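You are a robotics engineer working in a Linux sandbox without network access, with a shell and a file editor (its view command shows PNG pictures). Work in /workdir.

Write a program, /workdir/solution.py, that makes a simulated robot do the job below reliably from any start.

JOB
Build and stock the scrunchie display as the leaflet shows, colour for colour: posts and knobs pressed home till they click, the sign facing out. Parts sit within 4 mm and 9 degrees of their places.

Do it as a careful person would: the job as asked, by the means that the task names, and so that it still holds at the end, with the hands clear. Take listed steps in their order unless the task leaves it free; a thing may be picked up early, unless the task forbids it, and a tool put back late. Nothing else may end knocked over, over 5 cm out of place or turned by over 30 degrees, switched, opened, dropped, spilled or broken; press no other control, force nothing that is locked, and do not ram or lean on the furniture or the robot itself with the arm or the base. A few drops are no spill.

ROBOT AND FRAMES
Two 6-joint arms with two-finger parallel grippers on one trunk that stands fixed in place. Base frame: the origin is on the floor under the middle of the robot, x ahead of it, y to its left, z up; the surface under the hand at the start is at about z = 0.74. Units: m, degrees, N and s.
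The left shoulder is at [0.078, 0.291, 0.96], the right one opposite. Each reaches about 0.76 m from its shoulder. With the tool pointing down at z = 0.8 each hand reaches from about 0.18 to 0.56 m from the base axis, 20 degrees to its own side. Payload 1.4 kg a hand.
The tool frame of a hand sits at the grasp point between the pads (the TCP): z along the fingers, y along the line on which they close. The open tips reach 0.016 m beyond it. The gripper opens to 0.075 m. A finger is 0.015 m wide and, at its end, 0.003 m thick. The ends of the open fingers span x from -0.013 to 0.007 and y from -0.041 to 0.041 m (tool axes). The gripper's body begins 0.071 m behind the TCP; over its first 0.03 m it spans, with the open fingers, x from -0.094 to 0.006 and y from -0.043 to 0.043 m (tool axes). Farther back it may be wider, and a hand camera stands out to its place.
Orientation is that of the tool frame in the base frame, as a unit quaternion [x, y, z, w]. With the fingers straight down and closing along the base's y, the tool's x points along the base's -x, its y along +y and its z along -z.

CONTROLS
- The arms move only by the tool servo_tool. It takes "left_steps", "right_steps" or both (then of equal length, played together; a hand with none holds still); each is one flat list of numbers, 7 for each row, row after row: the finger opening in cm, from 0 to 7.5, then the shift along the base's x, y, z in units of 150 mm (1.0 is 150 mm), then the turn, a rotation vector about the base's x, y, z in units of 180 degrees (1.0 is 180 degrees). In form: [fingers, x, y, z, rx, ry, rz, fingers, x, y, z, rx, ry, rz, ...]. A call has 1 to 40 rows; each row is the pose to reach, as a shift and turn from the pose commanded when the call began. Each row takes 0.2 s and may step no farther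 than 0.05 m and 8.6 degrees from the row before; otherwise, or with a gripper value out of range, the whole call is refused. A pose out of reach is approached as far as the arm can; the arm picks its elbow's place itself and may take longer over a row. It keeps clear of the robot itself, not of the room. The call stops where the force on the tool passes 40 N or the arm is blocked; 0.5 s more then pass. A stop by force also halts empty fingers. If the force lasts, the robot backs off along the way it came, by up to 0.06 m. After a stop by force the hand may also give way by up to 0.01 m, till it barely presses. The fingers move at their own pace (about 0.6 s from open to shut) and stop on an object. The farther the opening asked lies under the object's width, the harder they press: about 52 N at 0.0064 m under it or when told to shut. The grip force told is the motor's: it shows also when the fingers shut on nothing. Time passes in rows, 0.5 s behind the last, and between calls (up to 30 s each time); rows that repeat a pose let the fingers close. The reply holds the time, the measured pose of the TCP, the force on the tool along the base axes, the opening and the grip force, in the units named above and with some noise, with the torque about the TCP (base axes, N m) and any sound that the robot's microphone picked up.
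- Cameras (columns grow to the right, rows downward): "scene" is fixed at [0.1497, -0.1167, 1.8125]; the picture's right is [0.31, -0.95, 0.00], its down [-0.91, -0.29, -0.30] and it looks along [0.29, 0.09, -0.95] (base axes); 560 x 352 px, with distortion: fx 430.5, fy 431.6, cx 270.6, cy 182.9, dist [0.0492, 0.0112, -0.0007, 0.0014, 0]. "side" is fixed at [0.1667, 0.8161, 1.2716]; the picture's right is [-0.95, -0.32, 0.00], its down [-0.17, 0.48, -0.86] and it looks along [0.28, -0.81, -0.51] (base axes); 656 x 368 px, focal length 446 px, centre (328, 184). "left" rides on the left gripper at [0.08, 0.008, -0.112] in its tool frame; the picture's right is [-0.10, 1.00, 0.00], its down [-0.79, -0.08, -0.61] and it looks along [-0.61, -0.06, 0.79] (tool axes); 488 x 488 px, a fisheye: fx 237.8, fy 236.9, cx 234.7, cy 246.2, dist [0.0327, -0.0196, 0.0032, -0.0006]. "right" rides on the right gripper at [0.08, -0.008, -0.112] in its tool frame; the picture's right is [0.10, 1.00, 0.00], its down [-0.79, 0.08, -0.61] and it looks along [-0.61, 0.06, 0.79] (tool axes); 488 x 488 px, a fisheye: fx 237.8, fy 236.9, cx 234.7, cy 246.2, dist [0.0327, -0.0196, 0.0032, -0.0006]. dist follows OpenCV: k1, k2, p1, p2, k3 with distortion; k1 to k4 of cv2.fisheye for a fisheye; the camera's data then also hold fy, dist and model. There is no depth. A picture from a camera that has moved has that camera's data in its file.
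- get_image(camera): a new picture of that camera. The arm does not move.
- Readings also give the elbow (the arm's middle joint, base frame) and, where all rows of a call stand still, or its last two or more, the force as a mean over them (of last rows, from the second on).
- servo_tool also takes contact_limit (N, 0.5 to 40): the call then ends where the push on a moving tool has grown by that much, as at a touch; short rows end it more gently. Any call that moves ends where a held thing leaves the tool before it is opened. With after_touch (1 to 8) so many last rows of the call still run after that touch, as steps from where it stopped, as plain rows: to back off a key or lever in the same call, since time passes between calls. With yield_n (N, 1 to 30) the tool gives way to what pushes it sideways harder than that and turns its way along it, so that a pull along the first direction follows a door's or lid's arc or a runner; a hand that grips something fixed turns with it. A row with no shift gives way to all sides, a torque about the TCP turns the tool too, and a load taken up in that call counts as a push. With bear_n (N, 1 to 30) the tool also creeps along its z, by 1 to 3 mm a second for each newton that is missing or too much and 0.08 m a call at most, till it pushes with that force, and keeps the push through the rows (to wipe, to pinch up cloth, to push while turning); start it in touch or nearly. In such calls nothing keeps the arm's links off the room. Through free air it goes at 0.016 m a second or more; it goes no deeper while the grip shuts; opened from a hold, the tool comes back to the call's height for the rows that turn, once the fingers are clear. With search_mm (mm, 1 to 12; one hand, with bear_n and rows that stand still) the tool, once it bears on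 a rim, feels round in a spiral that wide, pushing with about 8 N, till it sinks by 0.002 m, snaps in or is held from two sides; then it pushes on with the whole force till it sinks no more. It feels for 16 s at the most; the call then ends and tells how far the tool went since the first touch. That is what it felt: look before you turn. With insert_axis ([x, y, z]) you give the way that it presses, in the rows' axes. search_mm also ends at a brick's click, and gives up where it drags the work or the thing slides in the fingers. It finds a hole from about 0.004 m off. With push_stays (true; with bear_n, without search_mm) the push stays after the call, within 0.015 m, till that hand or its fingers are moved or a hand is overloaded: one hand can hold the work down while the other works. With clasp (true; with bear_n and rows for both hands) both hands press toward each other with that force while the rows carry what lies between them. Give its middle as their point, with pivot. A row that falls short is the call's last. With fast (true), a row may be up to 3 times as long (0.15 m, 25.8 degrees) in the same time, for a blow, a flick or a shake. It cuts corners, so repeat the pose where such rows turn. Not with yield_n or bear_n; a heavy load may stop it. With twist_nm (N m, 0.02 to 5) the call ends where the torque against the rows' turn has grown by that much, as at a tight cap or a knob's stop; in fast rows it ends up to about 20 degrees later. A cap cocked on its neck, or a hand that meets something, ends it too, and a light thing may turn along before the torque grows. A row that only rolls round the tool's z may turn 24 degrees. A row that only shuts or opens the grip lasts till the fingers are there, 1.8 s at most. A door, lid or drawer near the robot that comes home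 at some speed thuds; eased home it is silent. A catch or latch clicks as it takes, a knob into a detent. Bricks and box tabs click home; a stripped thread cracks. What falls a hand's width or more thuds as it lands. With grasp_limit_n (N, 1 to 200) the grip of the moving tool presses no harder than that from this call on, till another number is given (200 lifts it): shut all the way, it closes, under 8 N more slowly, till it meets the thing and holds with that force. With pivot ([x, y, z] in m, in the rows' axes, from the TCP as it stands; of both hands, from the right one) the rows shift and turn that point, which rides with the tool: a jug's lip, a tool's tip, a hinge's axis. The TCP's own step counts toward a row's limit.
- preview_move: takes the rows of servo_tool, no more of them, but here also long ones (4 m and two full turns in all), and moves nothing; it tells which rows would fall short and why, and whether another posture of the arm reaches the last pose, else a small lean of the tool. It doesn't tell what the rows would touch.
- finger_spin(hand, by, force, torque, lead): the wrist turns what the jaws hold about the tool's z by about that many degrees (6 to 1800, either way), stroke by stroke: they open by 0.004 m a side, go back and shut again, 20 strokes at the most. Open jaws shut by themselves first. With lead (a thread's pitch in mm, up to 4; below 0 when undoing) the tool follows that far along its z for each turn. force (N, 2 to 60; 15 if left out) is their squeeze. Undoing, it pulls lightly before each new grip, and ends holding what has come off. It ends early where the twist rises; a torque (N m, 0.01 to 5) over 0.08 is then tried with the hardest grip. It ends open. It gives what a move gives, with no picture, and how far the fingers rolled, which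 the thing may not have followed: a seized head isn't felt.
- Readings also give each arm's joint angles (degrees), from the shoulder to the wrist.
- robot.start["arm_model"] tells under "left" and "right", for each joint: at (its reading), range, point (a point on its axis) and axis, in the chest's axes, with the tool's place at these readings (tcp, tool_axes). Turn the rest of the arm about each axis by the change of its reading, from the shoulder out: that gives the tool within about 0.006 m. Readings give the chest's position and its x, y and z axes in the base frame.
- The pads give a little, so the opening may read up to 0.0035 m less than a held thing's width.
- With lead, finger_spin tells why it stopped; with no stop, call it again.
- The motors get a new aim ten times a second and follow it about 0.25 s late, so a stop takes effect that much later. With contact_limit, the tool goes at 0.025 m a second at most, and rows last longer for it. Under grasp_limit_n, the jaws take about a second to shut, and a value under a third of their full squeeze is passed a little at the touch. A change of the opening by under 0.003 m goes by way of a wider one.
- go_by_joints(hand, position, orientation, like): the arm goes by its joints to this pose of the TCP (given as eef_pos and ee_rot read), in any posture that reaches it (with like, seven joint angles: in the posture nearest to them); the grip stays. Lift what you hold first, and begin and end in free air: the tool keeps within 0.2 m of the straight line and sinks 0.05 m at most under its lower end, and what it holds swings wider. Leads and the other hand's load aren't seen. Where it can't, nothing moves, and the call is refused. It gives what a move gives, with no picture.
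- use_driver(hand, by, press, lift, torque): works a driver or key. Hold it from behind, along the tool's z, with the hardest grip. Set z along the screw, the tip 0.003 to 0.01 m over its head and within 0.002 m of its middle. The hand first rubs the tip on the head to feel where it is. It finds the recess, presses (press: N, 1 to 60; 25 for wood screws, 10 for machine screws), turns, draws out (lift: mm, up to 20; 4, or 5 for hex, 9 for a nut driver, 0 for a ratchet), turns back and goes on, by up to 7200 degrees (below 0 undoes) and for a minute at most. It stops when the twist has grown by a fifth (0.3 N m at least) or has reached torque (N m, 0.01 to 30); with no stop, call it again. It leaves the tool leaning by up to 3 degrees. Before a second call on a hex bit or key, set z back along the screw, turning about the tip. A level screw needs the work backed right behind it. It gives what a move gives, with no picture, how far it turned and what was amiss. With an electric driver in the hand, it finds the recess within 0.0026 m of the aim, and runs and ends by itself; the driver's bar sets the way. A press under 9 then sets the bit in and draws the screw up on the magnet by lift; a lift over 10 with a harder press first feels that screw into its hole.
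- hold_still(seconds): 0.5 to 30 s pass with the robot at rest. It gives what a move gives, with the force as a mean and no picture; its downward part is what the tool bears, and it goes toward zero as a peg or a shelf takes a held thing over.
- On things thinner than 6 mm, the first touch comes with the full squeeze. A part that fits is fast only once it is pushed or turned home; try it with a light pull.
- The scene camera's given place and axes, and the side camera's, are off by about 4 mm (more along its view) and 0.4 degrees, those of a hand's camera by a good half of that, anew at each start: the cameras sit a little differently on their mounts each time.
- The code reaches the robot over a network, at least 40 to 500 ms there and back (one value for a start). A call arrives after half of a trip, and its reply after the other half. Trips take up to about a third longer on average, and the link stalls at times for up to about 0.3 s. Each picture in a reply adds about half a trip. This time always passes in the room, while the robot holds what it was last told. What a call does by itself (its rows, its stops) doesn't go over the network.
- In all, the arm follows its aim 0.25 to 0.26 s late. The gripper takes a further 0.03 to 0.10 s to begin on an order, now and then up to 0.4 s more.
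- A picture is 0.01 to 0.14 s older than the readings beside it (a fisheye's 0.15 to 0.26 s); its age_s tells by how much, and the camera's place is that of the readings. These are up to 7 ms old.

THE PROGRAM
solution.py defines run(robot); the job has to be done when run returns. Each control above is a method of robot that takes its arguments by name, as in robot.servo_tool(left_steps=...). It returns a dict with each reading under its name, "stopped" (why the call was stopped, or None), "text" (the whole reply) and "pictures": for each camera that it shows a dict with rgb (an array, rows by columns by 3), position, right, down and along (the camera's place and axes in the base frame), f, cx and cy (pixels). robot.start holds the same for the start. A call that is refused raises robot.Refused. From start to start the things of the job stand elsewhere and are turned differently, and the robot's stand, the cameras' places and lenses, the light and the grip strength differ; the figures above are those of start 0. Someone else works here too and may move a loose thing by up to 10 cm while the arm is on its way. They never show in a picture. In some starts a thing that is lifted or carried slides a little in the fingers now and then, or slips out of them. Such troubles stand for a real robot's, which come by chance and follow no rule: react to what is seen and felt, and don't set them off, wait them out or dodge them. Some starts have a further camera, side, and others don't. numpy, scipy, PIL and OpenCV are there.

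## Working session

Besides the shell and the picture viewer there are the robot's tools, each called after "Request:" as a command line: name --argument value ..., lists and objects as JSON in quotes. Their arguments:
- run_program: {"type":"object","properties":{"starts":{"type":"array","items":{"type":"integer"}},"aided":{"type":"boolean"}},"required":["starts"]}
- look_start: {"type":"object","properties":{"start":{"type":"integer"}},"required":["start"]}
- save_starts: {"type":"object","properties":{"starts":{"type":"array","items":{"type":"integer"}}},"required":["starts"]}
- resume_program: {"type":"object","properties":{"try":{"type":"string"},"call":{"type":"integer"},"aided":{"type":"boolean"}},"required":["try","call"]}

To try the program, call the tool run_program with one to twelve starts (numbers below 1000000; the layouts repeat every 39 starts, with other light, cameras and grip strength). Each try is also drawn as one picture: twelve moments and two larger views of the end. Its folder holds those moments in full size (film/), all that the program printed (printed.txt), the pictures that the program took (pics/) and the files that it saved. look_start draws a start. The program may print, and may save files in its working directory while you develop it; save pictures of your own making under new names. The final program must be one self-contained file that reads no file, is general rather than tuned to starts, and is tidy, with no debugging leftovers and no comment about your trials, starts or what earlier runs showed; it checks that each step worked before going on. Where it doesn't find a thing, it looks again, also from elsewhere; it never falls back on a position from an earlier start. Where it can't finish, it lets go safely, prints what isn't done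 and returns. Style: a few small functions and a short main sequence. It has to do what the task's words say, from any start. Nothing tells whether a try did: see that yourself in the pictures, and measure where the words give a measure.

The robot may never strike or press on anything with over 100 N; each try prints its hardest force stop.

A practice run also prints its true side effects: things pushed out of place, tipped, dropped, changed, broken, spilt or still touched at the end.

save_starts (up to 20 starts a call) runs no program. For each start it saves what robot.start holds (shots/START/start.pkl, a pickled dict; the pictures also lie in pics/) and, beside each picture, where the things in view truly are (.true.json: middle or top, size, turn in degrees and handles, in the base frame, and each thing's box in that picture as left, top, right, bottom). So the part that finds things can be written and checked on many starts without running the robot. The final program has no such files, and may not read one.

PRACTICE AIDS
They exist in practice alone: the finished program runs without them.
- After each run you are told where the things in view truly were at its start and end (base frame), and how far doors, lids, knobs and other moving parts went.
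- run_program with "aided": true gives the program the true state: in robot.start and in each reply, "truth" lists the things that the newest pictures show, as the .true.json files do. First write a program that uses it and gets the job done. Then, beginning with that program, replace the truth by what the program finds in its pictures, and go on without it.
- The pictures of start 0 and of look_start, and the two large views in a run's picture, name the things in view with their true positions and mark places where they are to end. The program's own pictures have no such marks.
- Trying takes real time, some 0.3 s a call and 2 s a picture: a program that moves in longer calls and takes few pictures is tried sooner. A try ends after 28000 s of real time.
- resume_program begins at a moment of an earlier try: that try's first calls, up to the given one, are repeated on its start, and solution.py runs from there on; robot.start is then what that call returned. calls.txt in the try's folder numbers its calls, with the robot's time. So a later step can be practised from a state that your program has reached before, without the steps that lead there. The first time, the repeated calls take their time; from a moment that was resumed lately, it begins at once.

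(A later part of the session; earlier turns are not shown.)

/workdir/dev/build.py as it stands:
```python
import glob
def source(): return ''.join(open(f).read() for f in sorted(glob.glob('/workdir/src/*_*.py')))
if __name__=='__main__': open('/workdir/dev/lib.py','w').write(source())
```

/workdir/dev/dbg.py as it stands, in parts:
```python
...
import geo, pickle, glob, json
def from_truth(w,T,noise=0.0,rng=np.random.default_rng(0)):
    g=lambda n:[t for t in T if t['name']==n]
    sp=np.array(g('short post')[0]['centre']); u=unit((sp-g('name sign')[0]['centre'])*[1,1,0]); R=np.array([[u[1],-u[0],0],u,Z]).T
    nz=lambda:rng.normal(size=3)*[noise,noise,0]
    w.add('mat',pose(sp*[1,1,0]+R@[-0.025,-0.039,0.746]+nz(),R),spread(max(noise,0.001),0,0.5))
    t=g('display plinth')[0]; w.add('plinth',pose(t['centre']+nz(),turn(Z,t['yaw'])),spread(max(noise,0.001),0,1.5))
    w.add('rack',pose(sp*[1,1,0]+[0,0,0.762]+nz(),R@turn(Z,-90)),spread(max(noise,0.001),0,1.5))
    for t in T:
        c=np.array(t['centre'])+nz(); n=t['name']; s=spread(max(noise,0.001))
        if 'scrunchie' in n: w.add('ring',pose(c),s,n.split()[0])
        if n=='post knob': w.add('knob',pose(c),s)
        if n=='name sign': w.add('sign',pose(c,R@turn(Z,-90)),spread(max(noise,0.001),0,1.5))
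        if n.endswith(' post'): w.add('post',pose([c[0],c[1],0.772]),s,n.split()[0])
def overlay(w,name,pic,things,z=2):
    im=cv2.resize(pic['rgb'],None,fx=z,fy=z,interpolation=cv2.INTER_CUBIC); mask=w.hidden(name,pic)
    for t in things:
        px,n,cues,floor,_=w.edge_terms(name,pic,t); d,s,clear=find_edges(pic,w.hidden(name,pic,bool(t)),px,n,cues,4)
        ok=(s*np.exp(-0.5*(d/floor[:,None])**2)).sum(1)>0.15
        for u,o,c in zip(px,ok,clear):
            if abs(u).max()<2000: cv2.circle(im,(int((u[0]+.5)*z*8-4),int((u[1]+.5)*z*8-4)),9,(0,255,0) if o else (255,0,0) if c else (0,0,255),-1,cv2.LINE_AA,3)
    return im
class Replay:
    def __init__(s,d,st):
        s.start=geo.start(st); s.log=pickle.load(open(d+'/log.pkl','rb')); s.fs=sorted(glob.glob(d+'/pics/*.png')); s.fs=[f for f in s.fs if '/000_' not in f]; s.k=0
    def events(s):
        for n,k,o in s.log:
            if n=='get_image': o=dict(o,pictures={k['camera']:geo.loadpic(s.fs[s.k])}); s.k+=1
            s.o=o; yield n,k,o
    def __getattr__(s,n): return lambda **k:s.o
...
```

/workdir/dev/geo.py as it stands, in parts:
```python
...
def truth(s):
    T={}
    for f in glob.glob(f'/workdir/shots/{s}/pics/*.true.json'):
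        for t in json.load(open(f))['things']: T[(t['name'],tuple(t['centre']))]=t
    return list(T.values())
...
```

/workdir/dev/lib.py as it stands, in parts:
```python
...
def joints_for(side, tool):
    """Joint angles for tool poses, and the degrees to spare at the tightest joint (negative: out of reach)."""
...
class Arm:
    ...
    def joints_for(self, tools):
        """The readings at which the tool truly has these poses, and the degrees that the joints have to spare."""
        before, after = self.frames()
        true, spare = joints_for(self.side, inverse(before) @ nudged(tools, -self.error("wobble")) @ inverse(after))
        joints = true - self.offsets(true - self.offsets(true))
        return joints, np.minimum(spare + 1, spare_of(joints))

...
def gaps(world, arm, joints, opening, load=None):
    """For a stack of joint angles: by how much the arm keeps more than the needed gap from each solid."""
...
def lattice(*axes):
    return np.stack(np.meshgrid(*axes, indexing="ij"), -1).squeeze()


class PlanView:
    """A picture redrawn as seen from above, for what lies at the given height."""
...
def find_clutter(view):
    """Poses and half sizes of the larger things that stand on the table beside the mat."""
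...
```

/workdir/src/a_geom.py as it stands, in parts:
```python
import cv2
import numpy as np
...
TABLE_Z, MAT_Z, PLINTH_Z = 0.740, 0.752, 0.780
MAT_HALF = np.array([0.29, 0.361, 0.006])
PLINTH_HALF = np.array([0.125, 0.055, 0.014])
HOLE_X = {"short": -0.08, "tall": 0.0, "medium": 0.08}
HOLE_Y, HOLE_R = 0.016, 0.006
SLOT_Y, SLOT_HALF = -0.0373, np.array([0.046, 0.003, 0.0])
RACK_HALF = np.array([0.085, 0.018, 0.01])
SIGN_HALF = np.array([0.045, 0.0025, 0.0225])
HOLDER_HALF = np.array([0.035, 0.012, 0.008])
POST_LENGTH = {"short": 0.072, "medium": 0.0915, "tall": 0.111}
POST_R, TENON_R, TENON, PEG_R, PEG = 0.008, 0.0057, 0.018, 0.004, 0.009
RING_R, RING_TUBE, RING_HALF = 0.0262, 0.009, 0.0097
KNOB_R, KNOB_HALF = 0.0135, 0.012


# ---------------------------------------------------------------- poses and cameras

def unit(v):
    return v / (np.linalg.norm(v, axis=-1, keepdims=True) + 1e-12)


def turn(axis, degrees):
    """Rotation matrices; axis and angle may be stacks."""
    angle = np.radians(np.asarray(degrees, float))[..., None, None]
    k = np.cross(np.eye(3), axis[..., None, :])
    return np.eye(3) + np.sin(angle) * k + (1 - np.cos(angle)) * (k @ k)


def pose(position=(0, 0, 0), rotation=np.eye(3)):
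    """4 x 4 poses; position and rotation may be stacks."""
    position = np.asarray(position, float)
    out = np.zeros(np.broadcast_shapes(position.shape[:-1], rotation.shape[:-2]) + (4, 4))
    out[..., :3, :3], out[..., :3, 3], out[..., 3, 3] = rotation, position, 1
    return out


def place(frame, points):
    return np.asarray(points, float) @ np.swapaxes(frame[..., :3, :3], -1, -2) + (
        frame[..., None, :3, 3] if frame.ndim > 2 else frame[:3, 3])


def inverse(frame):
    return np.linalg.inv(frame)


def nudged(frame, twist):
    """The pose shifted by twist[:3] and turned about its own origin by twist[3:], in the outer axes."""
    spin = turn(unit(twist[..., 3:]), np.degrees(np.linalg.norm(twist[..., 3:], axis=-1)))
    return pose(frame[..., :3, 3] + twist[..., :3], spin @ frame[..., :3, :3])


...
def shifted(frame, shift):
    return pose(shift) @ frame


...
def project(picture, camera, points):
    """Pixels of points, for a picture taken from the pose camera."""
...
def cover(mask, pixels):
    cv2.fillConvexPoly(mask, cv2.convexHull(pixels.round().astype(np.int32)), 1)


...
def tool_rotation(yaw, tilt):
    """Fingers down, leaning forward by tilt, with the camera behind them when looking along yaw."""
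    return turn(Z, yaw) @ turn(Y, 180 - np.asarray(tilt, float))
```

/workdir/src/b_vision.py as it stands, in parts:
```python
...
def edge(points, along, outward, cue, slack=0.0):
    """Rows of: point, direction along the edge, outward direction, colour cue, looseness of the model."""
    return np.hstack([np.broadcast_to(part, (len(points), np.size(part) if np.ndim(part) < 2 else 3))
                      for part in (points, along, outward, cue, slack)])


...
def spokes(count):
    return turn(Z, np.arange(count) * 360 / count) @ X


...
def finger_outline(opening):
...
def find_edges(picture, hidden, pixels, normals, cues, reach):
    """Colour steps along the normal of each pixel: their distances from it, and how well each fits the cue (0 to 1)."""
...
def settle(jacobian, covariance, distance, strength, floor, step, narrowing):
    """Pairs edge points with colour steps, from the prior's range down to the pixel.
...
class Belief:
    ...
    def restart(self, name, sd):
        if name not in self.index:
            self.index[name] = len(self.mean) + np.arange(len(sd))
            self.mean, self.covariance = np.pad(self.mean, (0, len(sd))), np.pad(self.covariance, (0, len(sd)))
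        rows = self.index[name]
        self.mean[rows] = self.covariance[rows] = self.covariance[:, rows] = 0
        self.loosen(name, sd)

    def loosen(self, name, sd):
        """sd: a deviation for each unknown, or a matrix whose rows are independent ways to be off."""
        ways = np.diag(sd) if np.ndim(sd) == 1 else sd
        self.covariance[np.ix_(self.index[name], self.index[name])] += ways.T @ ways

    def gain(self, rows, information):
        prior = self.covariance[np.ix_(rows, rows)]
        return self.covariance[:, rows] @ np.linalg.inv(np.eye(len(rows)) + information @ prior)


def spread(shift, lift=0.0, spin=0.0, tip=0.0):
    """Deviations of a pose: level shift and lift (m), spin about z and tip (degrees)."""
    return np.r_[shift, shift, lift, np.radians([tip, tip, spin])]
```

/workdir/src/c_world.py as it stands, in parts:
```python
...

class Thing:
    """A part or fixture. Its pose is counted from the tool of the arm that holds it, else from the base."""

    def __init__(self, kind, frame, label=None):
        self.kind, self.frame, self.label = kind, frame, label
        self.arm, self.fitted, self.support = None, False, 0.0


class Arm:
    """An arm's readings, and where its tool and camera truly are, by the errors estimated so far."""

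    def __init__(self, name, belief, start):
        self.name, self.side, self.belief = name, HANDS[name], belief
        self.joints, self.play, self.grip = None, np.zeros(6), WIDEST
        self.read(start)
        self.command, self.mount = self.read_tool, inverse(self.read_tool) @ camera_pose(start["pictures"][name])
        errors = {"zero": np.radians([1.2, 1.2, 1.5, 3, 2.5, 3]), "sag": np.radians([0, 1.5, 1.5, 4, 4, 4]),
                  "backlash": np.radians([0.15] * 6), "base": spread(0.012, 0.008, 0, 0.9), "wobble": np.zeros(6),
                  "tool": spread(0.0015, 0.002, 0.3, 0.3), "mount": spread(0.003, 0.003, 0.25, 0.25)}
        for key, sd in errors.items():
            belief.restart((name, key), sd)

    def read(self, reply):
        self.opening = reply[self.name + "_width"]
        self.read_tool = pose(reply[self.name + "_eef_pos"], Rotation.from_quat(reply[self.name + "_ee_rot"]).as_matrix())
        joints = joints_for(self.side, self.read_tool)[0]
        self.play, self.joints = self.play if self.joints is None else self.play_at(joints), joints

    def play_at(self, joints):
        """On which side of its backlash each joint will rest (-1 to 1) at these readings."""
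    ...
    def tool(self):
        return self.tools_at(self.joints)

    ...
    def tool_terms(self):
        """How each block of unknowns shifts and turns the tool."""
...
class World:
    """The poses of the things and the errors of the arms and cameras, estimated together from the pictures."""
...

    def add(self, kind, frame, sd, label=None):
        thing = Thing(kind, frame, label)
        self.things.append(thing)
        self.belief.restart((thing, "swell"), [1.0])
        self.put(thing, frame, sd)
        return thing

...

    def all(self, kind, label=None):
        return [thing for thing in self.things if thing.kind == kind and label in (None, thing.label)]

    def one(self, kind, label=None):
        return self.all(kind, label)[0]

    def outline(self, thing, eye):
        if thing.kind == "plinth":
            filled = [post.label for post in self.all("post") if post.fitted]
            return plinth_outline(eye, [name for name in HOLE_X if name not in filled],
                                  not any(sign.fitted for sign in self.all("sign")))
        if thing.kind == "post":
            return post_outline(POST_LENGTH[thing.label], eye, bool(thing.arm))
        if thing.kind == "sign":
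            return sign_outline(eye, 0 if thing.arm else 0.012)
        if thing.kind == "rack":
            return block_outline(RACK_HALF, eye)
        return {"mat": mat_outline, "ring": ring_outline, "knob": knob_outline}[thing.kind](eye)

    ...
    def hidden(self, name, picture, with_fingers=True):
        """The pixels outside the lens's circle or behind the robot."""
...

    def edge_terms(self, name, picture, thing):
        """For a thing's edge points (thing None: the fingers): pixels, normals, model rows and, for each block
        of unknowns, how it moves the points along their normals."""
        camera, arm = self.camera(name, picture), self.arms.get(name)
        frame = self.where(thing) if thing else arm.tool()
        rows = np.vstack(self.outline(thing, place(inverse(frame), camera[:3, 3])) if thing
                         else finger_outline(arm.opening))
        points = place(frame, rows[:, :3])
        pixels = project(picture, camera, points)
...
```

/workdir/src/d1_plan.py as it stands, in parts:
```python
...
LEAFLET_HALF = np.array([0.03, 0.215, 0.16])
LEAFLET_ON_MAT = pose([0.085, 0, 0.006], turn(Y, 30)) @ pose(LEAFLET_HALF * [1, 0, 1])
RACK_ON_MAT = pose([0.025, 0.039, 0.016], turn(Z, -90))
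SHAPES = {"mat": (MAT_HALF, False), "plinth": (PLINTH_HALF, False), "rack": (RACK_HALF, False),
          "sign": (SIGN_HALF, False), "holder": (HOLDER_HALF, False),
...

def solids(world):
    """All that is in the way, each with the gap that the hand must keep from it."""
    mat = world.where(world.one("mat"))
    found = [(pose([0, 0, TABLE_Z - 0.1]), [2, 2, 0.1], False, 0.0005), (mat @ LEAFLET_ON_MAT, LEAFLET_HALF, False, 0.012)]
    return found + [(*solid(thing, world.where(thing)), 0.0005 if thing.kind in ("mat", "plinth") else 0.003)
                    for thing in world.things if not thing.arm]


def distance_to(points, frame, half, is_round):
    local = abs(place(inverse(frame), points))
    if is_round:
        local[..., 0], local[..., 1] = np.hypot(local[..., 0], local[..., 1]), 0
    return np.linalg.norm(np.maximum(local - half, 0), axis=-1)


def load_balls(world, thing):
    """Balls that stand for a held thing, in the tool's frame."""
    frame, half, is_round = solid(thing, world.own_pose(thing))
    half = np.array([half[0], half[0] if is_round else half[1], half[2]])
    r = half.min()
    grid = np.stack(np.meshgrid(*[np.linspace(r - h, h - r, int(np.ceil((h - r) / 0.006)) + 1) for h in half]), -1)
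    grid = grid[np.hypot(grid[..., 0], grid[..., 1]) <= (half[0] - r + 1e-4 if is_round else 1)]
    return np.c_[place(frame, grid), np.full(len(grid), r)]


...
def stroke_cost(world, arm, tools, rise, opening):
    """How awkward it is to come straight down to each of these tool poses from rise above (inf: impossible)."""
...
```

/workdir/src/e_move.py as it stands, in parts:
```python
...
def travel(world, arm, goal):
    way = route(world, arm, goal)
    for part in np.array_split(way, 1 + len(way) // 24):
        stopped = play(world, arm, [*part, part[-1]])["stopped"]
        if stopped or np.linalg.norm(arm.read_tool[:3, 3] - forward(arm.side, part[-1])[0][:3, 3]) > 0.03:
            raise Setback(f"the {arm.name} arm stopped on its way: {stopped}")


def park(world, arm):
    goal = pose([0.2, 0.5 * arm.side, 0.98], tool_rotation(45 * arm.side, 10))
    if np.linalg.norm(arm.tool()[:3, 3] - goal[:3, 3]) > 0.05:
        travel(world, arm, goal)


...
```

View /workdir/tmp/a.png

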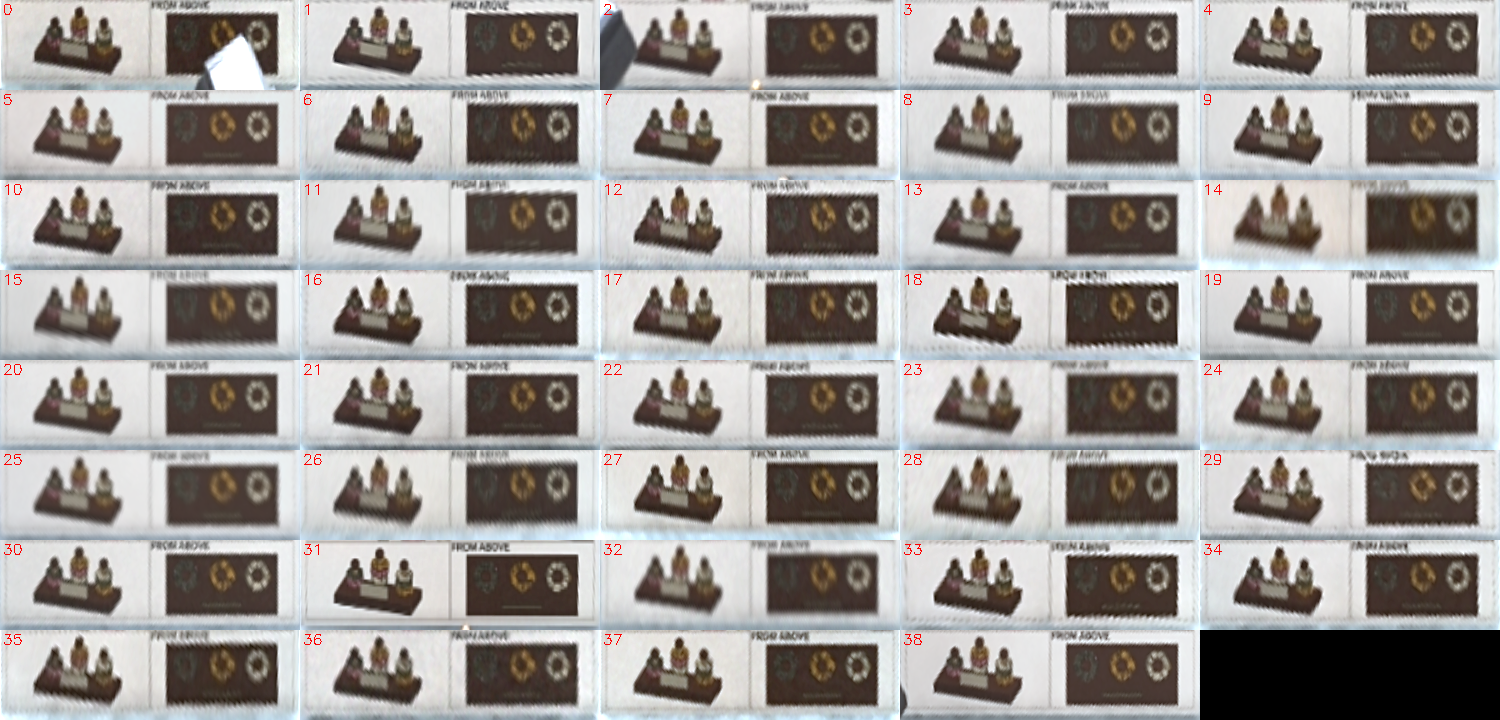

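```bash
cd /workdir; export OMP_NUM_THREADS=1 OPENBLAS_NUM_THREADS=1; python - <<'E'
def sub(p,*pairs):
    s=open(p).read()
    for a,b in pairs:
        assert s.count(a)==1,(p,a,s.count(a)); s=s.replace(a,b)
    open(p,'w').write(s)
sub('src/b_vision.py',('''    def gain(self''','''    def forget(self, name):
        keep = np.setdiff1d(np.arange(len(self.mean)), self.index.pop(name))
        self.mean, self.covariance = self.mean[keep], self.covariance[np.ix_(keep, keep)]
        self.index = {key: np.searchsorted(keep, rows) for key, rows in self.index.items()}

    def gain(self'''))
s=open('src/c_world.py').read()
a=s.index('class Thing'); b=s.index('class Arm')
s=s[:a]+'''class Thing:
    """A part or fixture. Its pose is counted from its parent: the arm or the thing that holds it, else the base."""

    def __init__(self, kind, label, half):
        self.kind, self.label, self.half = kind, label, half
        self.frame, self.parent, self.support = None, None, 0.0

    @property
    def held(self):
        return isinstance(self.parent, Arm)

    @property
    def fitted(self):
        return isinstance(self.parent, Thing) and self.parent.kind == "plinth"

    def solid(self, frame):
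        """The thing as a box or a cylinder: its pose, half sizes and whether it is round."""
        if self.kind == "post":
            half = POST_LENGTH[self.label] / 2
            return frame @ pose((half - TENON) * Z), np.array([POST_R, POST_R, half]), True
        return frame, self.half, self.kind in ("ring", "knob")

    def corners(self, frame):
        frame, half, is_round = self.solid(frame)
        level = spokes(12) if is_round else np.array([X + Y, X - Y, Y - X, -X - Y])
        return place(frame, np.vstack([level + Z, level - Z]) * half)


'''+s[b:]
a=s.index('    def add(self'); b=s.index('    def all(self')
s=s[:a]+'''    def add(self, kind, frame, sd, label=None, parent=None, half=None):
        thing = Thing(kind, label, HALF_SIZES.get(kind, half))
        self.things.append(thing)
        self.belief.restart((thing, "swell"), [1.0])
        self.put(thing, frame, sd, parent)
        return thing

    def put(self, thing, frame, sd, parent=None):
        thing.frame, thing.parent = frame, parent
        self.belief.restart(thing, np.zeros(6))
        self.belief.loosen(thing, sd)

    def remove(self, thing):
        self.things.remove(thing)
        self.belief.forget(thing)
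        self.belief.forget((thing, "swell"))

    def own_pose(self, thing):
        return nudged(thing.frame, self.belief[thing])

    def where(self, thing):
        """The pose in the base frame of a thing, or of an arm's tool."""
        if isinstance(thing, Thing):
            return self.where(thing.parent) @ self.own_pose(thing)
        return thing.tool() if thing else pose()

    def load(self, arm):
        return next((thing for thing in self.things if thing.parent is arm), None)

'''+s[b:]
s=s.replace('bool(thing.arm))','thing.held)').replace('0 if thing.arm else','0 if thing.held else')
a=s.index('    def edge_terms')
s=s[:a]+'''    def masks(self, name, picture, things):
        """For each of these things, the pixels in which the robot or another thing may stand before it."""
        camera, robot = self.camera(name, picture), self.hidden(name, picture)
        corners = {thing: thing.corners(self.where(thing)) for thing in self.things}
        depths = {thing: np.linalg.norm(points - camera[:3, 3], axis=1) for thing, points in corners.items()}
        shapes = {thing: project(picture, camera, points) for thing, points in corners.items()
                  if thing.kind in PARTS and np.min((points - camera[:3, 3]) @ camera[:3, 2]) > 0}
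        masks = [robot.copy() if thing else self.hidden(name, picture, False) for thing in things]
        for thing, mask in zip(things, masks):
            for other, shape in shapes.items():
                if other is not thing and (depths[other].mean() < depths[thing].max() if thing else other.held):
                    cover(mask, shape)
        return masks

    def edge_terms(self, name, picture, thing):
        """For a thing's edge points (thing None: the fingers): pixels, normals, colour cues, looseness and,
        for each block of unknowns, how it moves the points along their normals."""
        camera, arm = self.camera(name, picture), self.arms.get(name)
        frame = self.where(thing or arm)
        rows = np.vstack(self.outline(thing, place(inverse(frame), camera[:3, 3])) if thing
                         else finger_outline(arm.opening))
        points = place(frame, rows[:, :3])
        pixels = project(picture, camera, points)
        slopes = np.stack([project(picture, camera, points + 1e-5 * axis) - pixels for axis in (X, Y, Z)], 1) / 1e-5
        along, outward = (np.einsum("ni,nij->nj", rows[:, k:k + 3] @ frame[:3, :3].T, slopes) for k in (3, 6))
        normals = unit(along[:, ::-1] * [1, -1])
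        normals *= np.sign(np.sum(normals * outward, 1))[:, None]
        pull = np.einsum("nij,nj->ni", slopes, normals)

        def about(origin, axes=pose()):
            return np.hstack([pull, np.cross(points - origin[:3, 3], pull)]) @ np.kron(np.eye(2), axes[:3, :3])

        terms = {(name, "mount"): -about(camera, arm.tool())} if arm else {name: -about(camera)}
        if thing:
            terms[thing, "swell"] = np.hypot(0.3, 0.0002 * np.linalg.norm(pull, axis=1))[:, None]
            terms[thing] = about(frame, self.where(thing.parent))
            if isinstance(thing.parent, Thing):
                terms[thing.parent] = about(self.where(thing.parent))
            if arm and not thing.held:
                terms.update({key: -about(arm.tool()) @ block for key, block in arm.tool_terms().items()})
        return pixels, normals, rows[:, 9:12], np.hypot(0.7, rows[:, 12] * np.linalg.norm(pull, axis=1)), terms

    def match(self, name, picture, things):
        """Updates all the estimates from one picture of these things (None among them: the fingers)."""
        for thing in filter(None, things):
            self.belief.restart((thing, "swell"), [1.0])
        belief, start = self.belief, self.belief.mean.copy()
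        for narrowing in (1.0, 0.06):
            found = []
            for thing, mask in zip(things, self.masks(name, picture, things)):
                pixels, normals, cues, floor, terms = self.edge_terms(name, picture, thing)
                jacobian = np.zeros((len(pixels), len(belief.mean)))
                for key, block in terms.items():
                    jacobian[:, belief.index[key]] = block
                distance, strength, clear = find_edges(picture, mask, pixels, normals, cues, 30)
                done = jacobian @ (belief.mean - start) - (terms[thing, "swell"] @ belief[thing, "swell"] if thing else 0)
                found.append((jacobian, distance + done[:, None], strength, floor, clear))
            jacobian, distance, strength, floor, clear = map(np.concatenate, zip(*found))
            columns = np.flatnonzero(jacobian.any(0))
            evidence, information, support = settle(jacobian[:, columns], belief.covariance[np.ix_(columns, columns)],
                                                    distance, strength, floor, (belief.mean - start)[columns], narrowing)
            gain = belief.gain(columns, information)
            belief.mean = start + gain @ evidence
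        belief.covariance = belief.covariance - gain @ information @ belief.covariance[columns]
        belief.covariance = (belief.covariance + belief.covariance.T) / 2
        cuts = np.cumsum([len(part[0]) for part in found])[:-1]
        for thing, share, shows in zip(things, np.split(support, cuts), np.split(clear, cuts)):
            if thing:
                thing.support, thing.in_view = share[shows].sum() / max(shows.sum(), 1), shows.mean()
                thing.votes = np.sum(share[shows] - 0.4)
'''
s=s.replace("self.frame, self.parent, self.support = None, None, 0.0","self.frame, self.parent = None, None\n        self.support, self.in_view, self.votes = 0.0, 0.0, 0.0")
open('src/c_world.py','w').write(s)
sub('src/a_geom.py',('KNOB_R, KNOB_HALF = 0.0135, 0.012\n','''KNOB_R, KNOB_HALF = 0.0135, 0.012
HALF_SIZES = {"mat": MAT_HALF, "plinth": PLINTH_HALF, "rack": RACK_HALF, "sign": SIGN_HALF, "holder": HOLDER_HALF,
              "ring": np.array([RING_R, RING_R, RING_HALF]), "knob": np.array([KNOB_R, KNOB_R, KNOB_HALF])}
PARTS = ("post", "ring", "knob", "sign")
'''),('HOLDER_HALF = np.array([0.035, 0.012, 0.008])','HOLDER_HALF, SIGN_SUNK = np.array([0.027, 0.012, 0.008]), 0.0105'),
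('import cv2','import copy\nfrom itertools import permutations, product\n\nimport cv2'))
s=open('src/d1_plan.py').read()
a=s.index('SHAPES = {'); b=s.index('def distance_to')
s=s[:a]+'''

def solids(world):
    """All that is in the way, each with the gap that the hand must keep from it."""
    mat = world.where(world.one("mat"))
    found = [(pose([0, 0, TABLE_Z - 0.1]), [2, 2, 0.1], False, 0), (mat @ LEAFLET_ON_MAT, LEAFLET_HALF, False, 0.012)]
    return found + [(*thing.solid(world.where(thing)),
                     0 if thing.kind in ("mat", "plinth") or thing.fitted and thing.kind == "ring" else 0.003)
                    for thing in world.things if not thing.held]


'''+s[b:]
s=s.replace('''    frame, half, is_round = solid(thing, world.own_pose(thing))
    half = np.array([half[0], half[0] if is_round else half[1], half[2]])
''','''    frame, half, is_round = thing.solid(world.own_pose(thing))
''').replace('''        local[..., 0], local[..., 1] = np.hypot(local[..., 0], local[..., 1]), 0''','''        local[..., 0], local[..., 1] = np.hypot(local[..., 0], local[..., 1]), 0''')
s+='''

# ---------------------------------------------------------------- choosing a grasp

PAD = np.array([-0.002, 0, 0.008])
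SPINS = pose(rotation=turn(Z, np.arange(0, 360, 10)))
OPENING = {"ring": 0.073, "knob": 0.048, "post": 0.04, "sign": 0.03}
WIDTH = {"ring": 0.053, "knob": 0.026, "post": 0.0145, "sign": 0.0045}
SQUEEZE = {"ring": 8, "knob": 200, "post": 200, "sign": 10}
HOVER = 0.05


def grasps(thing):
    """Ways to hold a part: poses of the tool in the part's frame, and how awkward each is."""
    if thing.kind == "sign":
        ways = [(pose([x, 0, 0.013], tool_rotation(side, tilt)), abs(x) * 20 + ((tilt - 25) / 50) ** 2)
                for x, side, tilt in product((-0.028, -0.014, 0, 0.014, 0.028), (0, 180), range(-30, 61, 10))]
    elif thing.kind == "post":
        top = POST_LENGTH[thing.label] - TENON - PEG
        ways = [(pose((top - down) * Z, tool_rotation(0, tilt)), ((tilt - 35) / 30) ** 2 + 20 * abs(down - 0.022))
                for down, tilt in product((0.012, 0.022), (5, 20, 35, 45))]
    else:
        tilts, best = ((-15, 0, 15, 30, 42), 15) if thing.kind == "ring" else ((-50, -40, -15, 0, 15, 30, 42, 55, 65), 20)
        ways = [(pose(rotation=tool_rotation(0, tilt)), ((tilt - best) / 30) ** 2) for tilt in tilts]
    return np.array([way @ pose(-PAD) for way, _ in ways]), np.array([cost for _, cost in ways])


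def pick_turns(thing):
    """How the hand may be turned against a grasp when taking a part, and how awkward each turn is.
    The round parts allow any spin; the sign lets itself be tipped in its holder."""
    if thing.kind != "sign":
        return SPINS, np.zeros(len(SPINS))
    angles, top = np.array([0, 5, -5, 10, -10, 15, -15, 20, -20, 25, -25]), pose(SIGN_HALF * Z)
    return top @ pose(rotation=turn(X, angles)) @ inverse(top), (angles / 8) ** 2


def put_turns(thing):
    return SPINS[:1] if thing.kind == "sign" else SPINS


def best_move(world, thing, start, goal, rise):
    """The cheapest way to take a part at start and lower it by rise to goal: cost, arm and grasp."""
    holds, awkward = grasps(thing)
    turns, strain = pick_turns(thing)
    best = (np.inf, None, None, None)
    for arm in world.arms.values():
        picks = start @ turns[:, None] @ holds
        taking = stroke_cost(world, arm, picks, HOVER, OPENING[thing.kind]) + strain[:, None]
        taking += 8 * abs(picks[..., 2, 1]) * (thing.kind != "sign")
        puts = goal @ put_turns(thing)[:, None] @ holds
        cost = taking.min(0) + stroke_cost(world, arm, puts, rise, WIDTH[thing.kind] + 0.01).min(0) + awkward
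        k = cost.argmin()
        if cost[k] + 0.7 * parked(arm) < best[0]:
            best = (cost[k] + 0.7 * parked(arm), arm, turns[taking[:, k].argmin()], holds[k])
    return best


def parking(arm):
    return pose([0.2, 0.5 * arm.side, 0.98], tool_rotation(45 * arm.side, 10))


def parked(arm):
    return np.linalg.norm(arm.tool()[:3, 3] - parking(arm)[:3, 3]) < 0.06
'''
s=s.replace('''RACK_ON_MAT = pose([0.025, 0.039, 0.016], turn(Z, -90))''','''RACK_ON_MAT = pose([0.025, 0.039, 0.016], turn(Z, -90))
RACK_SEATS, SIGN_BY_RACK = (-0.06, 0, 0.06), pose([0.165, 0, 0.016])''')
open('src/d1_plan.py','w').write(s)
s=open('src/e_move.py').read()
a=s.index('def park(')
s=s[:a]+'''def park(world, arm):
    if not parked(arm):
        travel(world, arm, parking(arm))
'''
open('src/e_move.py','w').write(s)
E
cat > src/f_job.py <<'E'


# ---------------------------------------------------------------- the job

STACKS = {"short": ("pink", "green"), "tall": ("green", "cream", "pink", "gold"), "medium": ("gold", "green", "cream")}


def steps():
    """The leaflet's steps in order: the kind of part, its label, the post it belongs to and its seat on the plinth."""
    def on(post, height):
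        return pose([HOLE_X[post], HOLE_Y, PLINTH_HALF[2] + height])

    yield from (("post", post, post, on(post, 0)) for post in STACKS)
    yield from (("ring", stack[layer], post, on(post, (2 * layer + 1) * RING_HALF))
                for layer in range(4) for post, stack in STACKS.items() if layer < len(stack))
    yield from (("knob", None, post, on(post, POST_LENGTH[post] - TENON - PEG + KNOB_HALF)) for post in STACKS)
    yield "sign", None, None, pose([0, SLOT_Y, PLINTH_HALF[2] + SIGN_HALF[2] - SIGN_SUNK])


def entry(kind, post, seat):
    """How far above its seat a part is just clear of what it goes into or over."""
    if kind == "ring":
        return PLINTH_HALF[2] + POST_LENGTH[post] - TENON + RING_HALF - seat[2, 3]
    return {"post": TENON, "knob": PEG, "sign": SIGN_SUNK}[kind]


def resting_pose(world, kind, point):
    """How a loose part lies at this place: on the mat, on the table or, for a ring, leaning on the mat's edge."""
    mat = world.where(world.one("mat"))
    aside = place(inverse(mat), point)[1]
    beyond = abs(aside) - MAT_HALF[1]
    if kind == "knob":
        return pose([*point[:2], (MAT_Z if beyond < 0.003 else TABLE_Z) + KNOB_HALF])
    lean = np.interp(beyond, [-0.005, 0.004, 0.012, 0.022, 0.03], [0, 29, 22, 16, 0])
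    height = np.interp(beyond, [0, 0.022, 0.03], [MAT_Z, TABLE_Z + 0.005, TABLE_Z]) + RING_HALF
    return pose([*point[:2], height], mat[:3, :3] @ turn(X, -np.sign(aside) * lean))
E
cd dev; python - <<'E'
s=open('dbg.py').read()
a=s.index('def from_truth'); b=s.index('class Replay')
s=s[:a]+'''def from_truth(w,T,noise=0.0,rng=np.random.default_rng(0)):
    g=lambda n:[t for t in T if t['name']==n]
    sp=np.array(g('short post')[0]['centre']); u=unit((sp-g('name sign')[0]['centre'])*[1,1,0]); R=np.array([[u[1],-u[0],0],u,Z]).T
    nz=lambda:rng.normal(size=3)*[noise,noise,0]
    mat=w.add('mat',pose(sp*[1,1,0]+R@[-0.025,-0.039,0.746]+nz(),R),spread(max(noise,0.001),0,0.5))
    t=g('display plinth')[0]; w.add('plinth',pose(t['centre']+nz(),turn(Z,t['yaw'])),spread(max(noise,0.001),0,1.5))
    rack=w.add('rack',w.where(mat)@RACK_ON_MAT,spread(max(noise,0.001),0,1.5))
    for x,l in zip(RACK_SEATS,('medium','short','tall')): w.add('post',pose([x,0,0.01]),spread(0.001),l,rack)
    w.add('sign',SIGN_BY_RACK,spread(0.002,0,1),None,rack); w.add('holder',shifted(SIGN_BY_RACK,-0.018*Z),spread(0),None,rack)
    for t in T:
        c=np.array(t['centre'])+nz(); n=t['name']; s=spread(max(noise,0.001))
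        if 'scrunchie' in n: w.add('ring',resting_pose(w,'ring',c),s,n.split()[0])
        if n=='post knob': w.add('knob',resting_pose(w,'knob',c),s)
def overlay(w,name,pic,things,z=2):
    im=cv2.resize(pic['rgb'],None,fx=z,fy=z,interpolation=cv2.INTER_CUBIC)
    for t,mask in zip(things,w.masks(name,pic,things)):
        px,n,cues,floor,_=w.edge_terms(name,pic,t); d,s,clear=find_edges(pic,mask,px,n,cues,4)
        ok=(s*np.exp(-0.5*(d/floor[:,None])**2)).sum(1)>0.15
        for u,o,c in zip(px,ok,clear):
            if abs(u).max()<2000: cv2.circle(im,(int((u[0]+.5)*z*8-4),int((u[1]+.5)*z*8-4)),9,(0,255,0) if o else (255,0,0) if c else (0,0,255),-1,cv2.LINE_AA,3)
    return im
def fmt(tw): return str(np.round(tw[:3]*1000,1))+str(np.round(np.degrees(tw[3:]),1))
'''
open('dbg.py','w').write(s)
E
python build.py; cat > t30.py <<'E'
# feasibility of direct plans on every layout, from the truth
from dbg import *
import sys,time
from multiprocessing import Pool
def job(s):
    class F: start=geo.start(s)
    w=World(F); from_truth(w,geo.truth(s)); pl=w.one('plinth'); out=[]; t0=time.time()
    pic=F.start['pictures']['scene']
    for fr,h in find_clutter(PlanView(w,'scene',pic,0.755)): w.add('clutter',fr,spread(0),half=h)
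    for kind,label,post,seat in steps():
        C=[t for t in w.all(kind,label) if not t.fitted]
        if not C: continue
        R=[(best_move(w,t,w.where(t),w.where(pl)@seat,entry(kind,post,seat)+0.02),t) for t in C]
        (c,arm,tn,h),t=min(R,key=lambda r:r[0][0])
        tilt=np.degrees(np.arctan2(-h[2,0],-h[2,2])) if arm else 0
        out.append(f"{kind[0]}{c:.0f}{arm.name[0]}{tilt:.0f}" if arm else f"**{kind}{np.round(w.where(t)[:2,3],2)}**")
        w.put(t,seat,spread(0.0005),pl)
    return f"{s}: "+' '.join(out)
with Pool(2) as p:
    for o in p.map(job,[int(a) for a in sys.argv[1:]] or range(39)): print(o)
E
time python t30.py
```

```text
0: p1l35 p0l35 p0l35 r6l0 r9l-15 r6l0 r5r0 r5l0 r7l-15 r6l0 r7l-15 r6r0 k4l0 k4r15 s3l40
1: p1l45 p0l35 p0l35 r6l0 r10l-15 r8l-15 **ring[ 0.57 -0.07]** r5l0 r8r-15 r5l0 r7r-15 r6l0 k4l0 k9l30 s9l40
2: p1l45 p0l35 p0l35 r6l0 r9l-15 r6l0 r5r0 r6r30 r8r-15 r5l0 r11l-15 r6r-15 k4r0 k5r15 s17r-10
3: p1l45 p0r35 p0l35 r7r0 r9l-15 r6r0 r5r0 r5r0 r6r0 r6l-15 r5l0 r6l-15 k4r0 k8r30 s4r0
4: p1l45 p0l35 p0l35 r5l0 r9r-15 r6l0 r5l0 r5l0 r6l15 r5l0 r7r-15 **ring[ 0.52 -0.13]** k5r30 k5r30 s3r40
5: p1l35 p0l35 p0l35 r5l0 r10r-15 r6r0 r4l15 r4r15 r5r0 r5l0 **ring[0.54 0.21]** r5l0 k4l0 k4l15 s3r40
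6: p1l35 p0l35 p0l35 r5l0 r9r-15 r6r0 r5r0 r5r0 r5r0 r5l0 r5l0 r5l0 k5l0 k6r15 s2r-10
7: p1l45 p0r35 p0l35 r5l0 r11r-15 r6r0 r5l0 r6r0 r5r0 r6l-15 **ring[0.56 0.22]** r5l30 k5r15 k6r30 s3r40
8: p1l45 p0r35 p0l35 r6l0 r9r-15 r6r0 r5l0 r5l0 r5r0 r5l0 r5r0 r5l0 k4l0 k5r15 s2l40
9: p1l45 p1l45 p0l35 r6l0 r10l-15 r6l0 r4r15 r7l-15 **ring[ 0.63 -0.3 ]** r5l42 **ring[ 0.34 -0.3 ]** r5l0 k4r0 k4l15 s15l50
10: p1r45 p0r35 p1l45 r7l0 r13r-15 r6r0 r6l0 r4r30 r7r-15 **ring[0.65 0.25]** **ring[0.59 0.15]** r5l30 k5r15 k4r15 s7r30
11: p1l45 p1r45 p1l35 r6l0 r10l-15 r6r0 r5r0 r5r0 r7r0 r6l0 r8l-15 r5l0 k4l0 k4r15 s7r40
12: p1l45 p0r35 p0l35 r6l0 r9r-15 r6r0 r5l0 r5l0 r7r0 r4l0 r5r0 r4l0 k4l0 k4r15 s2l40
13: p1l45 p0l35 p0l35 r6l0 r10l-15 r6l0 **ring[ 0.34 -0.2 ]** r5l0 r6r-15 r5l0 r5l0 **ring[ 0.41 -0.28]** k4l0 k5r30 s4l40
14: p1l45 p0l35 p0l35 **ring[0.55 0.41]** r10r-15 r6l0 r5r0 r6r-15 r5l15 r6l-15 r5l0 r6r-15 k4r0 k5r15 **sign[ 0.57 -0.09]**
15: p1l35 p0r35 p0l35 r6l0 r9r-15 r6l0 r5l0 r5r0 r5r0 r5l0 r5l0 r5r0 k4r0 k4r0 s3r40
16: p1l45 p0l35 p0l35 r5l0 r10l-15 r6l0 r6l-15 r10l0 r5r-15 r4l0 r5r0 r5l0 k4l0 k4l15 s3l40
17: p1r45 p1r35 p1l45 r7l-15 r13r-15 r6r0 r6l30 r6r0 r7r-15 **ring[0.47 0.17]** **ring[0.54 0.2 ]** r6r0 k5l15 k4r15 s7r30
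18: p1l35 p0l35 p0l35 r7l0 r10r-15 r6l0 r5r0 r5r15 r7r-15 r5l0 r5l0 r5r0 k4r0 k4r0 s8r10
19: p1l35 p0l35 p0l35 r5l0 r9l-15 r6l0 r5r0 r5l0 r5l0 r4l0 r4l0 r6r-15 k4r0 k5r30 s2l40
20: p1l45 p0r35 p0l35 r6l0 r9r-15 r6r0 r5l0 r5r0 r7r-15 r7l-15 **ring[0.56 0.13]** r6l-15 k4r15 k4r0 s3r40
21: p1l35 p0l35 p0l35 r6l0 r9l-15 r5l0 r6l0 r5l0 r8r0 r5l0 r5r0 r5r15 k5r30 k5l15 s2l40
22: p1l45 p1l45 p0l35 r6l0 r10l-15 r7r0 r5l0 r6l-15 r5r0 r6l-15 r5r0 r6l-15 k6r42 k5r30 s7r40
23: p1l45 p0l35 p0l35 r6l0 r9r-15 r6r0 r5l0 r5l0 r5r0 r5l0 r5r0 r4l0 k5r30 k4r15 s2l40
24: p1l45 p1r45 p1l35 **ring[0.36 0.34]** r9l-15 r6r0 r6r-15 r5r0 r5r0 r10l42 r5l0 **ring[0.68 0.25]** k5r15 **knob[ 0.63 -0.4 ]** s7r40
25: p1l45 p1l45 p0l35 r6l0 r10l-15 **ring[ 0.32 -0.11]** r5l0 r6l-15 **ring[ 0.63 -0.14]** **ring[0.64 0.37]** **ring[ 0.33 -0.19]** r6l-15 k4l15 k6r42 s9r40
26: p1l35 p0r35 p0l35 r6l0 r9r-15 r6r0 r5l0 r3r15 r5r0 r5r0 r4l15 r5l0 k4r0 k4r0 s3r40
27: p1l45 p0l35 p0l35 r6l0 r9l-15 r6l0 **ring[ 0.6  -0.23]** r5l0 r5r0 r4l15 r5r0 r6r-15 k4l0 k5r15 s3r40
28: p1l45 p0l35 p0l35 r6l0 r10l-15 r6r0 **ring[ 0.41 -0.15]** r5l0 r5r0 r5l0 r5r0 r5l0 k5r30 k5r15 s3r40
29: p1l45 p1l45 p1l45 r8l-15 r9l-15 r6l0 r7l-15 r5l0 **ring[ 0.68 -0.23]** **ring[0.71 0.38]** **ring[0.6  0.03]** r7l-15 k6l42 k7r42 **sign[ 0.67 -0.04]**
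30: p1l45 p1l45 p0l35 r5l0 r10l-15 r7r0 r5l0 r6l-15 **ring[ 0.64 -0.25]** r6l-15 r5r0 r6l-15 k6r42 k5r30 s7r40
31: p1l35 p0r35 p0l35 r6l0 r10r-15 r6l0 r5l0 r5l0 r6r0 r4l0 r6r0 r5r0 k4r0 k4r0 s2r0
32: p1l35 p0r35 p0l35 r6l0 r9r-15 r6r0 r5r0 r5r0 r6l0 r5l0 r5l0 r5r0 k4r0 k4r0 s2r0
33: p1l45 p0r35 p0l35 r6l0 r11r-15 r6r0 r5l0 r5r0 r5r0 r7l-15 **ring[0.47 0.17]** r6r-15 k5r15 k4r15 s3r40
34: p1l45 p0l35 p0l35 r6l0 r11l-15 r7l0 **ring[ 0.33 -0.26]** r4r30 r6r-15 r5l0 r6l0 **ring[ 0.46 -0.17]** k4l0 k5r30 s3r40
35: p1l35 p0l35 p0l35 r6r0 r10l-15 r6l0 r5r30 r4r15 **ring[ 0.52 -0.19]** r5l0 r5l0 r6r-15 k4r0 k10r0 s23r-20
36: p1l45 p0r35 p0l35 r6l0 r10r-15 r6r0 r5l0 r5r0 r5r0 r6l15 r5r0 r5r0 k5r0 k7r0 s3r40
37: p1l45 p1l45 p0l35 r6l0 r10l-15 r7r0 **ring[ 0.34 -0.28]** r7l-15 r5r0 r6l-15 **ring[ 0.64 -0.28]** r6l-15 k4l0 k5r30 s7r40
38: p1l35 p0r35 p0l35 r6l0 r9r-15 r6l0 r5l0 r3l15 r7r-15 r5l0 r6r-15 r5l0 k4r0 k4r0 s13l20
real	1m42.648s
user	3m10.746s
sys	0m1.084s
```

```bash
cd /workdir; export OMP_NUM_THREADS=1 OPENBLAS_NUM_THREADS=1; python - <<'E'
s=open('src/d1_plan.py').read()
a=s.index('def put_turns'); b=s.index('def parking')
s=s[:a]+'''def put_options(world, arm, thing, goal, rise, holds):
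    """Tool poses (option, hold) from which a part gets to its goal, and their costs.
    A ring on a post may be let go a little above its seat, where the hand has no room to follow it."""
    turns = SPINS[:1] if thing.kind == "sign" else SPINS
    early = (0, 0.01, 0.02) if thing.kind == "ring" and rise > 0.04 else (0,)
    tools = [shifted(goal, height * Z) @ turns[:, None] @ holds for height in early]
    costs = [stroke_cost(world, arm, level, rise - height, WIDTH[thing.kind] + 0.01) + 250 * height
             for level, height in zip(tools, early)]
    return np.vstack(tools), np.vstack(costs)


Move = namedtuple("Move", "cost thing arm turn hold goal")


def best_move(world, thing, start, goal, rise):
    """The cheapest way to take a part at start and to lower it by rise to its goal."""
    (holds, awkward), (turns, strain), moves = grasps(thing), pick_turns(thing), []
    for arm in world.arms.values():
        picks = start @ turns[:, None] @ holds
        taking = stroke_cost(world, arm, picks, HOVER, OPENING[thing.kind]) + strain[:, None]
        taking += 8 * abs(picks[..., 2, 1]) * (thing.kind != "sign")
        cost = taking.min(0) + awkward + 0.7 * parked(arm)
        able = np.isfinite(cost)
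        if able.any():
            cost[able] += put_options(world, arm, thing, goal, rise, holds[able])[1].min(0)
        k = cost.argmin()
        moves.append(Move(cost[k], thing, arm, turns[taking[:, k].argmin()], holds[k], goal))
    return min(moves, key=lambda move: move.cost)


def free_spots(world, thing, near):
    """Poses on the mat where a loose part could be set down, the roomiest and nearest first."""
    mat = world.where(world.one("mat"))
    spots = place(mat, lattice(np.arange(-0.245, 0.04, 0.02), np.arange(-0.31, 0.32, 0.02), [0.006 + thing.half[2]])).reshape(-1, 3)
    room = np.min([distance_to(spots, *shape) for *shape, _ in solids(world)[1:] if shape[1] is not MAT_HALF], 0) - thing.half[0]
    chosen = []
    for k in np.argsort(np.linalg.norm(spots - near, axis=1) - 4 * np.minimum(room, 0.045)):
        if room[k] > 0.015 and all(np.linalg.norm(spots[k] - other) > 0.07 for other in chosen):
            chosen.append(spots[k])
    return pose(np.reshape(chosen[:8], (-1, 3)))


def plan_move(world, parts, goal, rise):
    """The best move that takes one of these parts to the goal or, failing that, to a stop on the way there."""
    moves = [best_move(world, part, world.where(part), goal, rise) for part in parts]
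    if min(move.cost for move in moves) > 16:
        for part in parts:
            for stop in free_spots(world, part, goal[:3, 3] * [0, 1, 1] + 0.35 * X) if part.kind in ("ring", "knob") else []:
                move = best_move(world, part, world.where(part), stop, 0.03)
                if np.isfinite(move.cost):
                    moves.append(move._replace(cost=move.cost + 4 + best_move(world, part, stop, goal, rise).cost))
    return min(moves, key=lambda move: move.cost)


'''+s[b:]
open('src/d1_plan.py','w').write(s)
s=open('src/a_geom.py').read().replace('import copy\n','from collections import namedtuple\n'); open('src/a_geom.py','w').write(s)
E
cd dev; python - <<'E'
s=open('t30.py').read()
a=s.index('        R=[('); b=s.index('        w.put(t,seat')
s=s[:a]+'''        goal=w.where(pl)@seat; rise=entry(kind,post,seat)+0.02
        for leg in range(2):
            m=plan_move(w,C,goal,rise); t=m.thing; h=m.hold
            tilt=np.degrees(np.arctan2(-h[2,0],-h[2,2]))
            if not np.isfinite(m.cost): out.append(f"**{kind}{np.round(w.where(t)[:2,3],2)}**"); break
            if m.goal is goal:
                if m.cost>9: out.append(f"{kind[0]}{m.cost:.0f}{m.arm.name[0]}{tilt:.0f}")
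                break
            out.append(f"relay-{kind[0]}{m.cost:.0f}"); w.put(t,m.goal,spread(0.001))
'''+s[b:]
s=s.replace("' '.join(out)","' '.join(out)+f' t{time.time()-t0:.0f}'")
open('t30.py','w').write(s)
E
python build.py; time python t30.py
```

```text
0:  t7
1: relay-r16 r11r-15 k9l30 s9l40 t6
2: r11l-15 s17r-10 t6
3:  t5
4: **ring[ 0.52 -0.13]** t5
5: **ring[0.54 0.21]** t7
6:  t7
7: relay-r14 t6
8:  t6
9: relay-r19 relay-r16 s15l50 t7
10: r10r0 **ring[0.65 0.25]** relay-r16 t5
11:  t5
12:  t6
13: relay-r14 relay-r14 t11
14: r12r-15 **sign[ 0.57 -0.09]** t5
15:  t6
16: r10l0 t6
17: relay-r15 relay-r14 t6
18:  t5
19:  t5
20: relay-r14 t6
21:  t5
22:  t4
23:  t6
24: r10l42 **ring[0.68 0.25]** **knob[ 0.63 -0.4 ]** t4
25: **ring[ 0.32 -0.11]** **ring[ 0.63 -0.14]** **ring[0.64 0.37]** **ring[ 0.33 -0.19]** t10
26:  t6
27: relay-r14 t8
28: relay-r14 t8
29: **ring[ 0.68 -0.23]** **ring[0.71 0.38]** **ring[0.6  0.03]** **sign[ 0.67 -0.04]** t4
30: **ring[ 0.64 -0.25]** t4
31:  t6
32:  t6
33: relay-r14 t6
34: relay-r14 relay-r14 t10
35: relay-r15 k10r0 s23r-20 t7
36:  t5
37: relay-r14 **ring[ 0.64 -0.28]** t7
38: s13l20 t5
real	2m2.393s
user	3m51.798s
sys	0m1.179s
```

```bash
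cd /workdir/dev; export OMP_NUM_THREADS=1 OPENBLAS_NUM_THREADS=1; cat > t31.py <<'E'
from dbg import *
for s,p in ((4,(.52,-.13)),(5,(.54,.21)),(10,(.65,.25)),(24,(.68,.25)),(25,(.32,-.11)),(25,(.63,-.14)),(25,(.64,.37)),(29,(.68,-.23)),(29,(.71,.38)),(29,(.6,.03)),(30,(.64,-.25)),(24,(.63,-.4))):
    class F: start=geo.start(s)
    w=World(F); from_truth(w,geo.truth(s)); pl=w.one('plinth')
    for fr,h in find_clutter(PlanView(w,'scene',F.start['pictures']['scene'],0.755)): w.add('clutter',fr,spread(0),half=h)
    for kind,label,post,seat in list(steps())[:3]: w.put(w.one(kind,label),seat,spread(0),pl)
    t=min(w.all('ring')+w.all('knob'),key=lambda t:np.linalg.norm(w.where(t)[:2,3]-p)); holds,_=grasps(t); names=['table','leaflet']+[x.kind for x in w.things]
    out=f"{s} {t.label} {p} plinth {w.where(pl)[:2,3].round(2)}"
    for arm in w.arms.values():
        T=w.where(t)@SPINS[:,None]@holds; c=stroke_cost(w,arm,T,HOVER,OPENING[t.kind]); j,sp=arm.joints_for(T.reshape(-1,4,4)); sp=np.minimum(sp,arm.joints_for(shifted(T,HOVER*Z).reshape(-1,4,4))[1])
        out+=f" | {arm.name[0]} pick {c.min(0).round(0)}"
        if (sp>3).any():
            g=gaps(w,arm,j[sp>3],OPENING[t.kind]); k=g.min(1).argmax(); out+=f" gap {g[k].min()*1000:.1f} {names[g[k].argmin()]}"
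        else: out+=f" spare {sp.max():.0f}"
    print(out)
E
python t31.py
```

```text
4 gold (0.52, -0.13) plinth [0.4  0.07] | l pick [inf inf inf inf inf] gap -1.5 mat | r pick [inf inf inf inf inf] gap -0.1 mat
5 cream (0.54, 0.21) plinth [0.37 0.03] | l pick [inf inf inf inf inf] gap -0.1 mat | r pick [inf inf inf inf inf] spare -17
10 pink (0.65, 0.25) plinth [ 0.46 -0.07] | l pick [inf inf inf inf inf] gap -1.2 mat | r pick [inf inf inf inf inf] spare -64
24 gold (0.68, 0.25) plinth [ 0.45 -0.01] | l pick [inf inf inf inf inf] gap -1.5 mat | r pick [inf inf inf inf inf] spare -74
25 gold (0.32, -0.11) plinth [0.52 0.11] | l pick [ 4.  4. inf inf inf] gap 1.7 mat | r pick [ 3.  3. inf inf inf] gap 1.7 mat
25 green (0.63, -0.14) plinth [0.52 0.11] | l pick [inf inf inf inf inf] spare -25 | r pick [inf inf inf inf inf] gap -1.2 mat
25 pink (0.64, 0.37) plinth [0.52 0.11] | l pick [inf inf inf inf inf] gap -1.2 mat | r pick [inf inf inf inf inf] spare -109
29 green (0.68, -0.23) plinth [0.5  0.18] | l pick [inf inf inf inf inf] spare -68 | r pick [inf inf inf inf inf] gap -1.5 mat
29 pink (0.71, 0.38) plinth [0.5  0.18] | l pick [inf inf inf inf inf] gap -1.5 mat | r pick [inf inf inf inf inf] spare -138
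29 cream (0.6, 0.03) plinth [0.5  0.18] | l pick [inf inf inf inf inf] gap -1.2 mat | r pick [inf inf inf inf inf] gap -1.5 mat
30 green (0.64, -0.25) plinth [0.47 0.03] | l pick [inf inf inf inf inf] spare -59 | r pick [inf inf inf inf inf] gap -1.2 mat
24 None (0.63, -0.4) plinth [ 0.45 -0.01] | l pick [inf inf inf inf inf inf inf inf inf] spare -76 | r pick [inf inf inf inf inf inf inf inf inf] gap -0.7 mat
```

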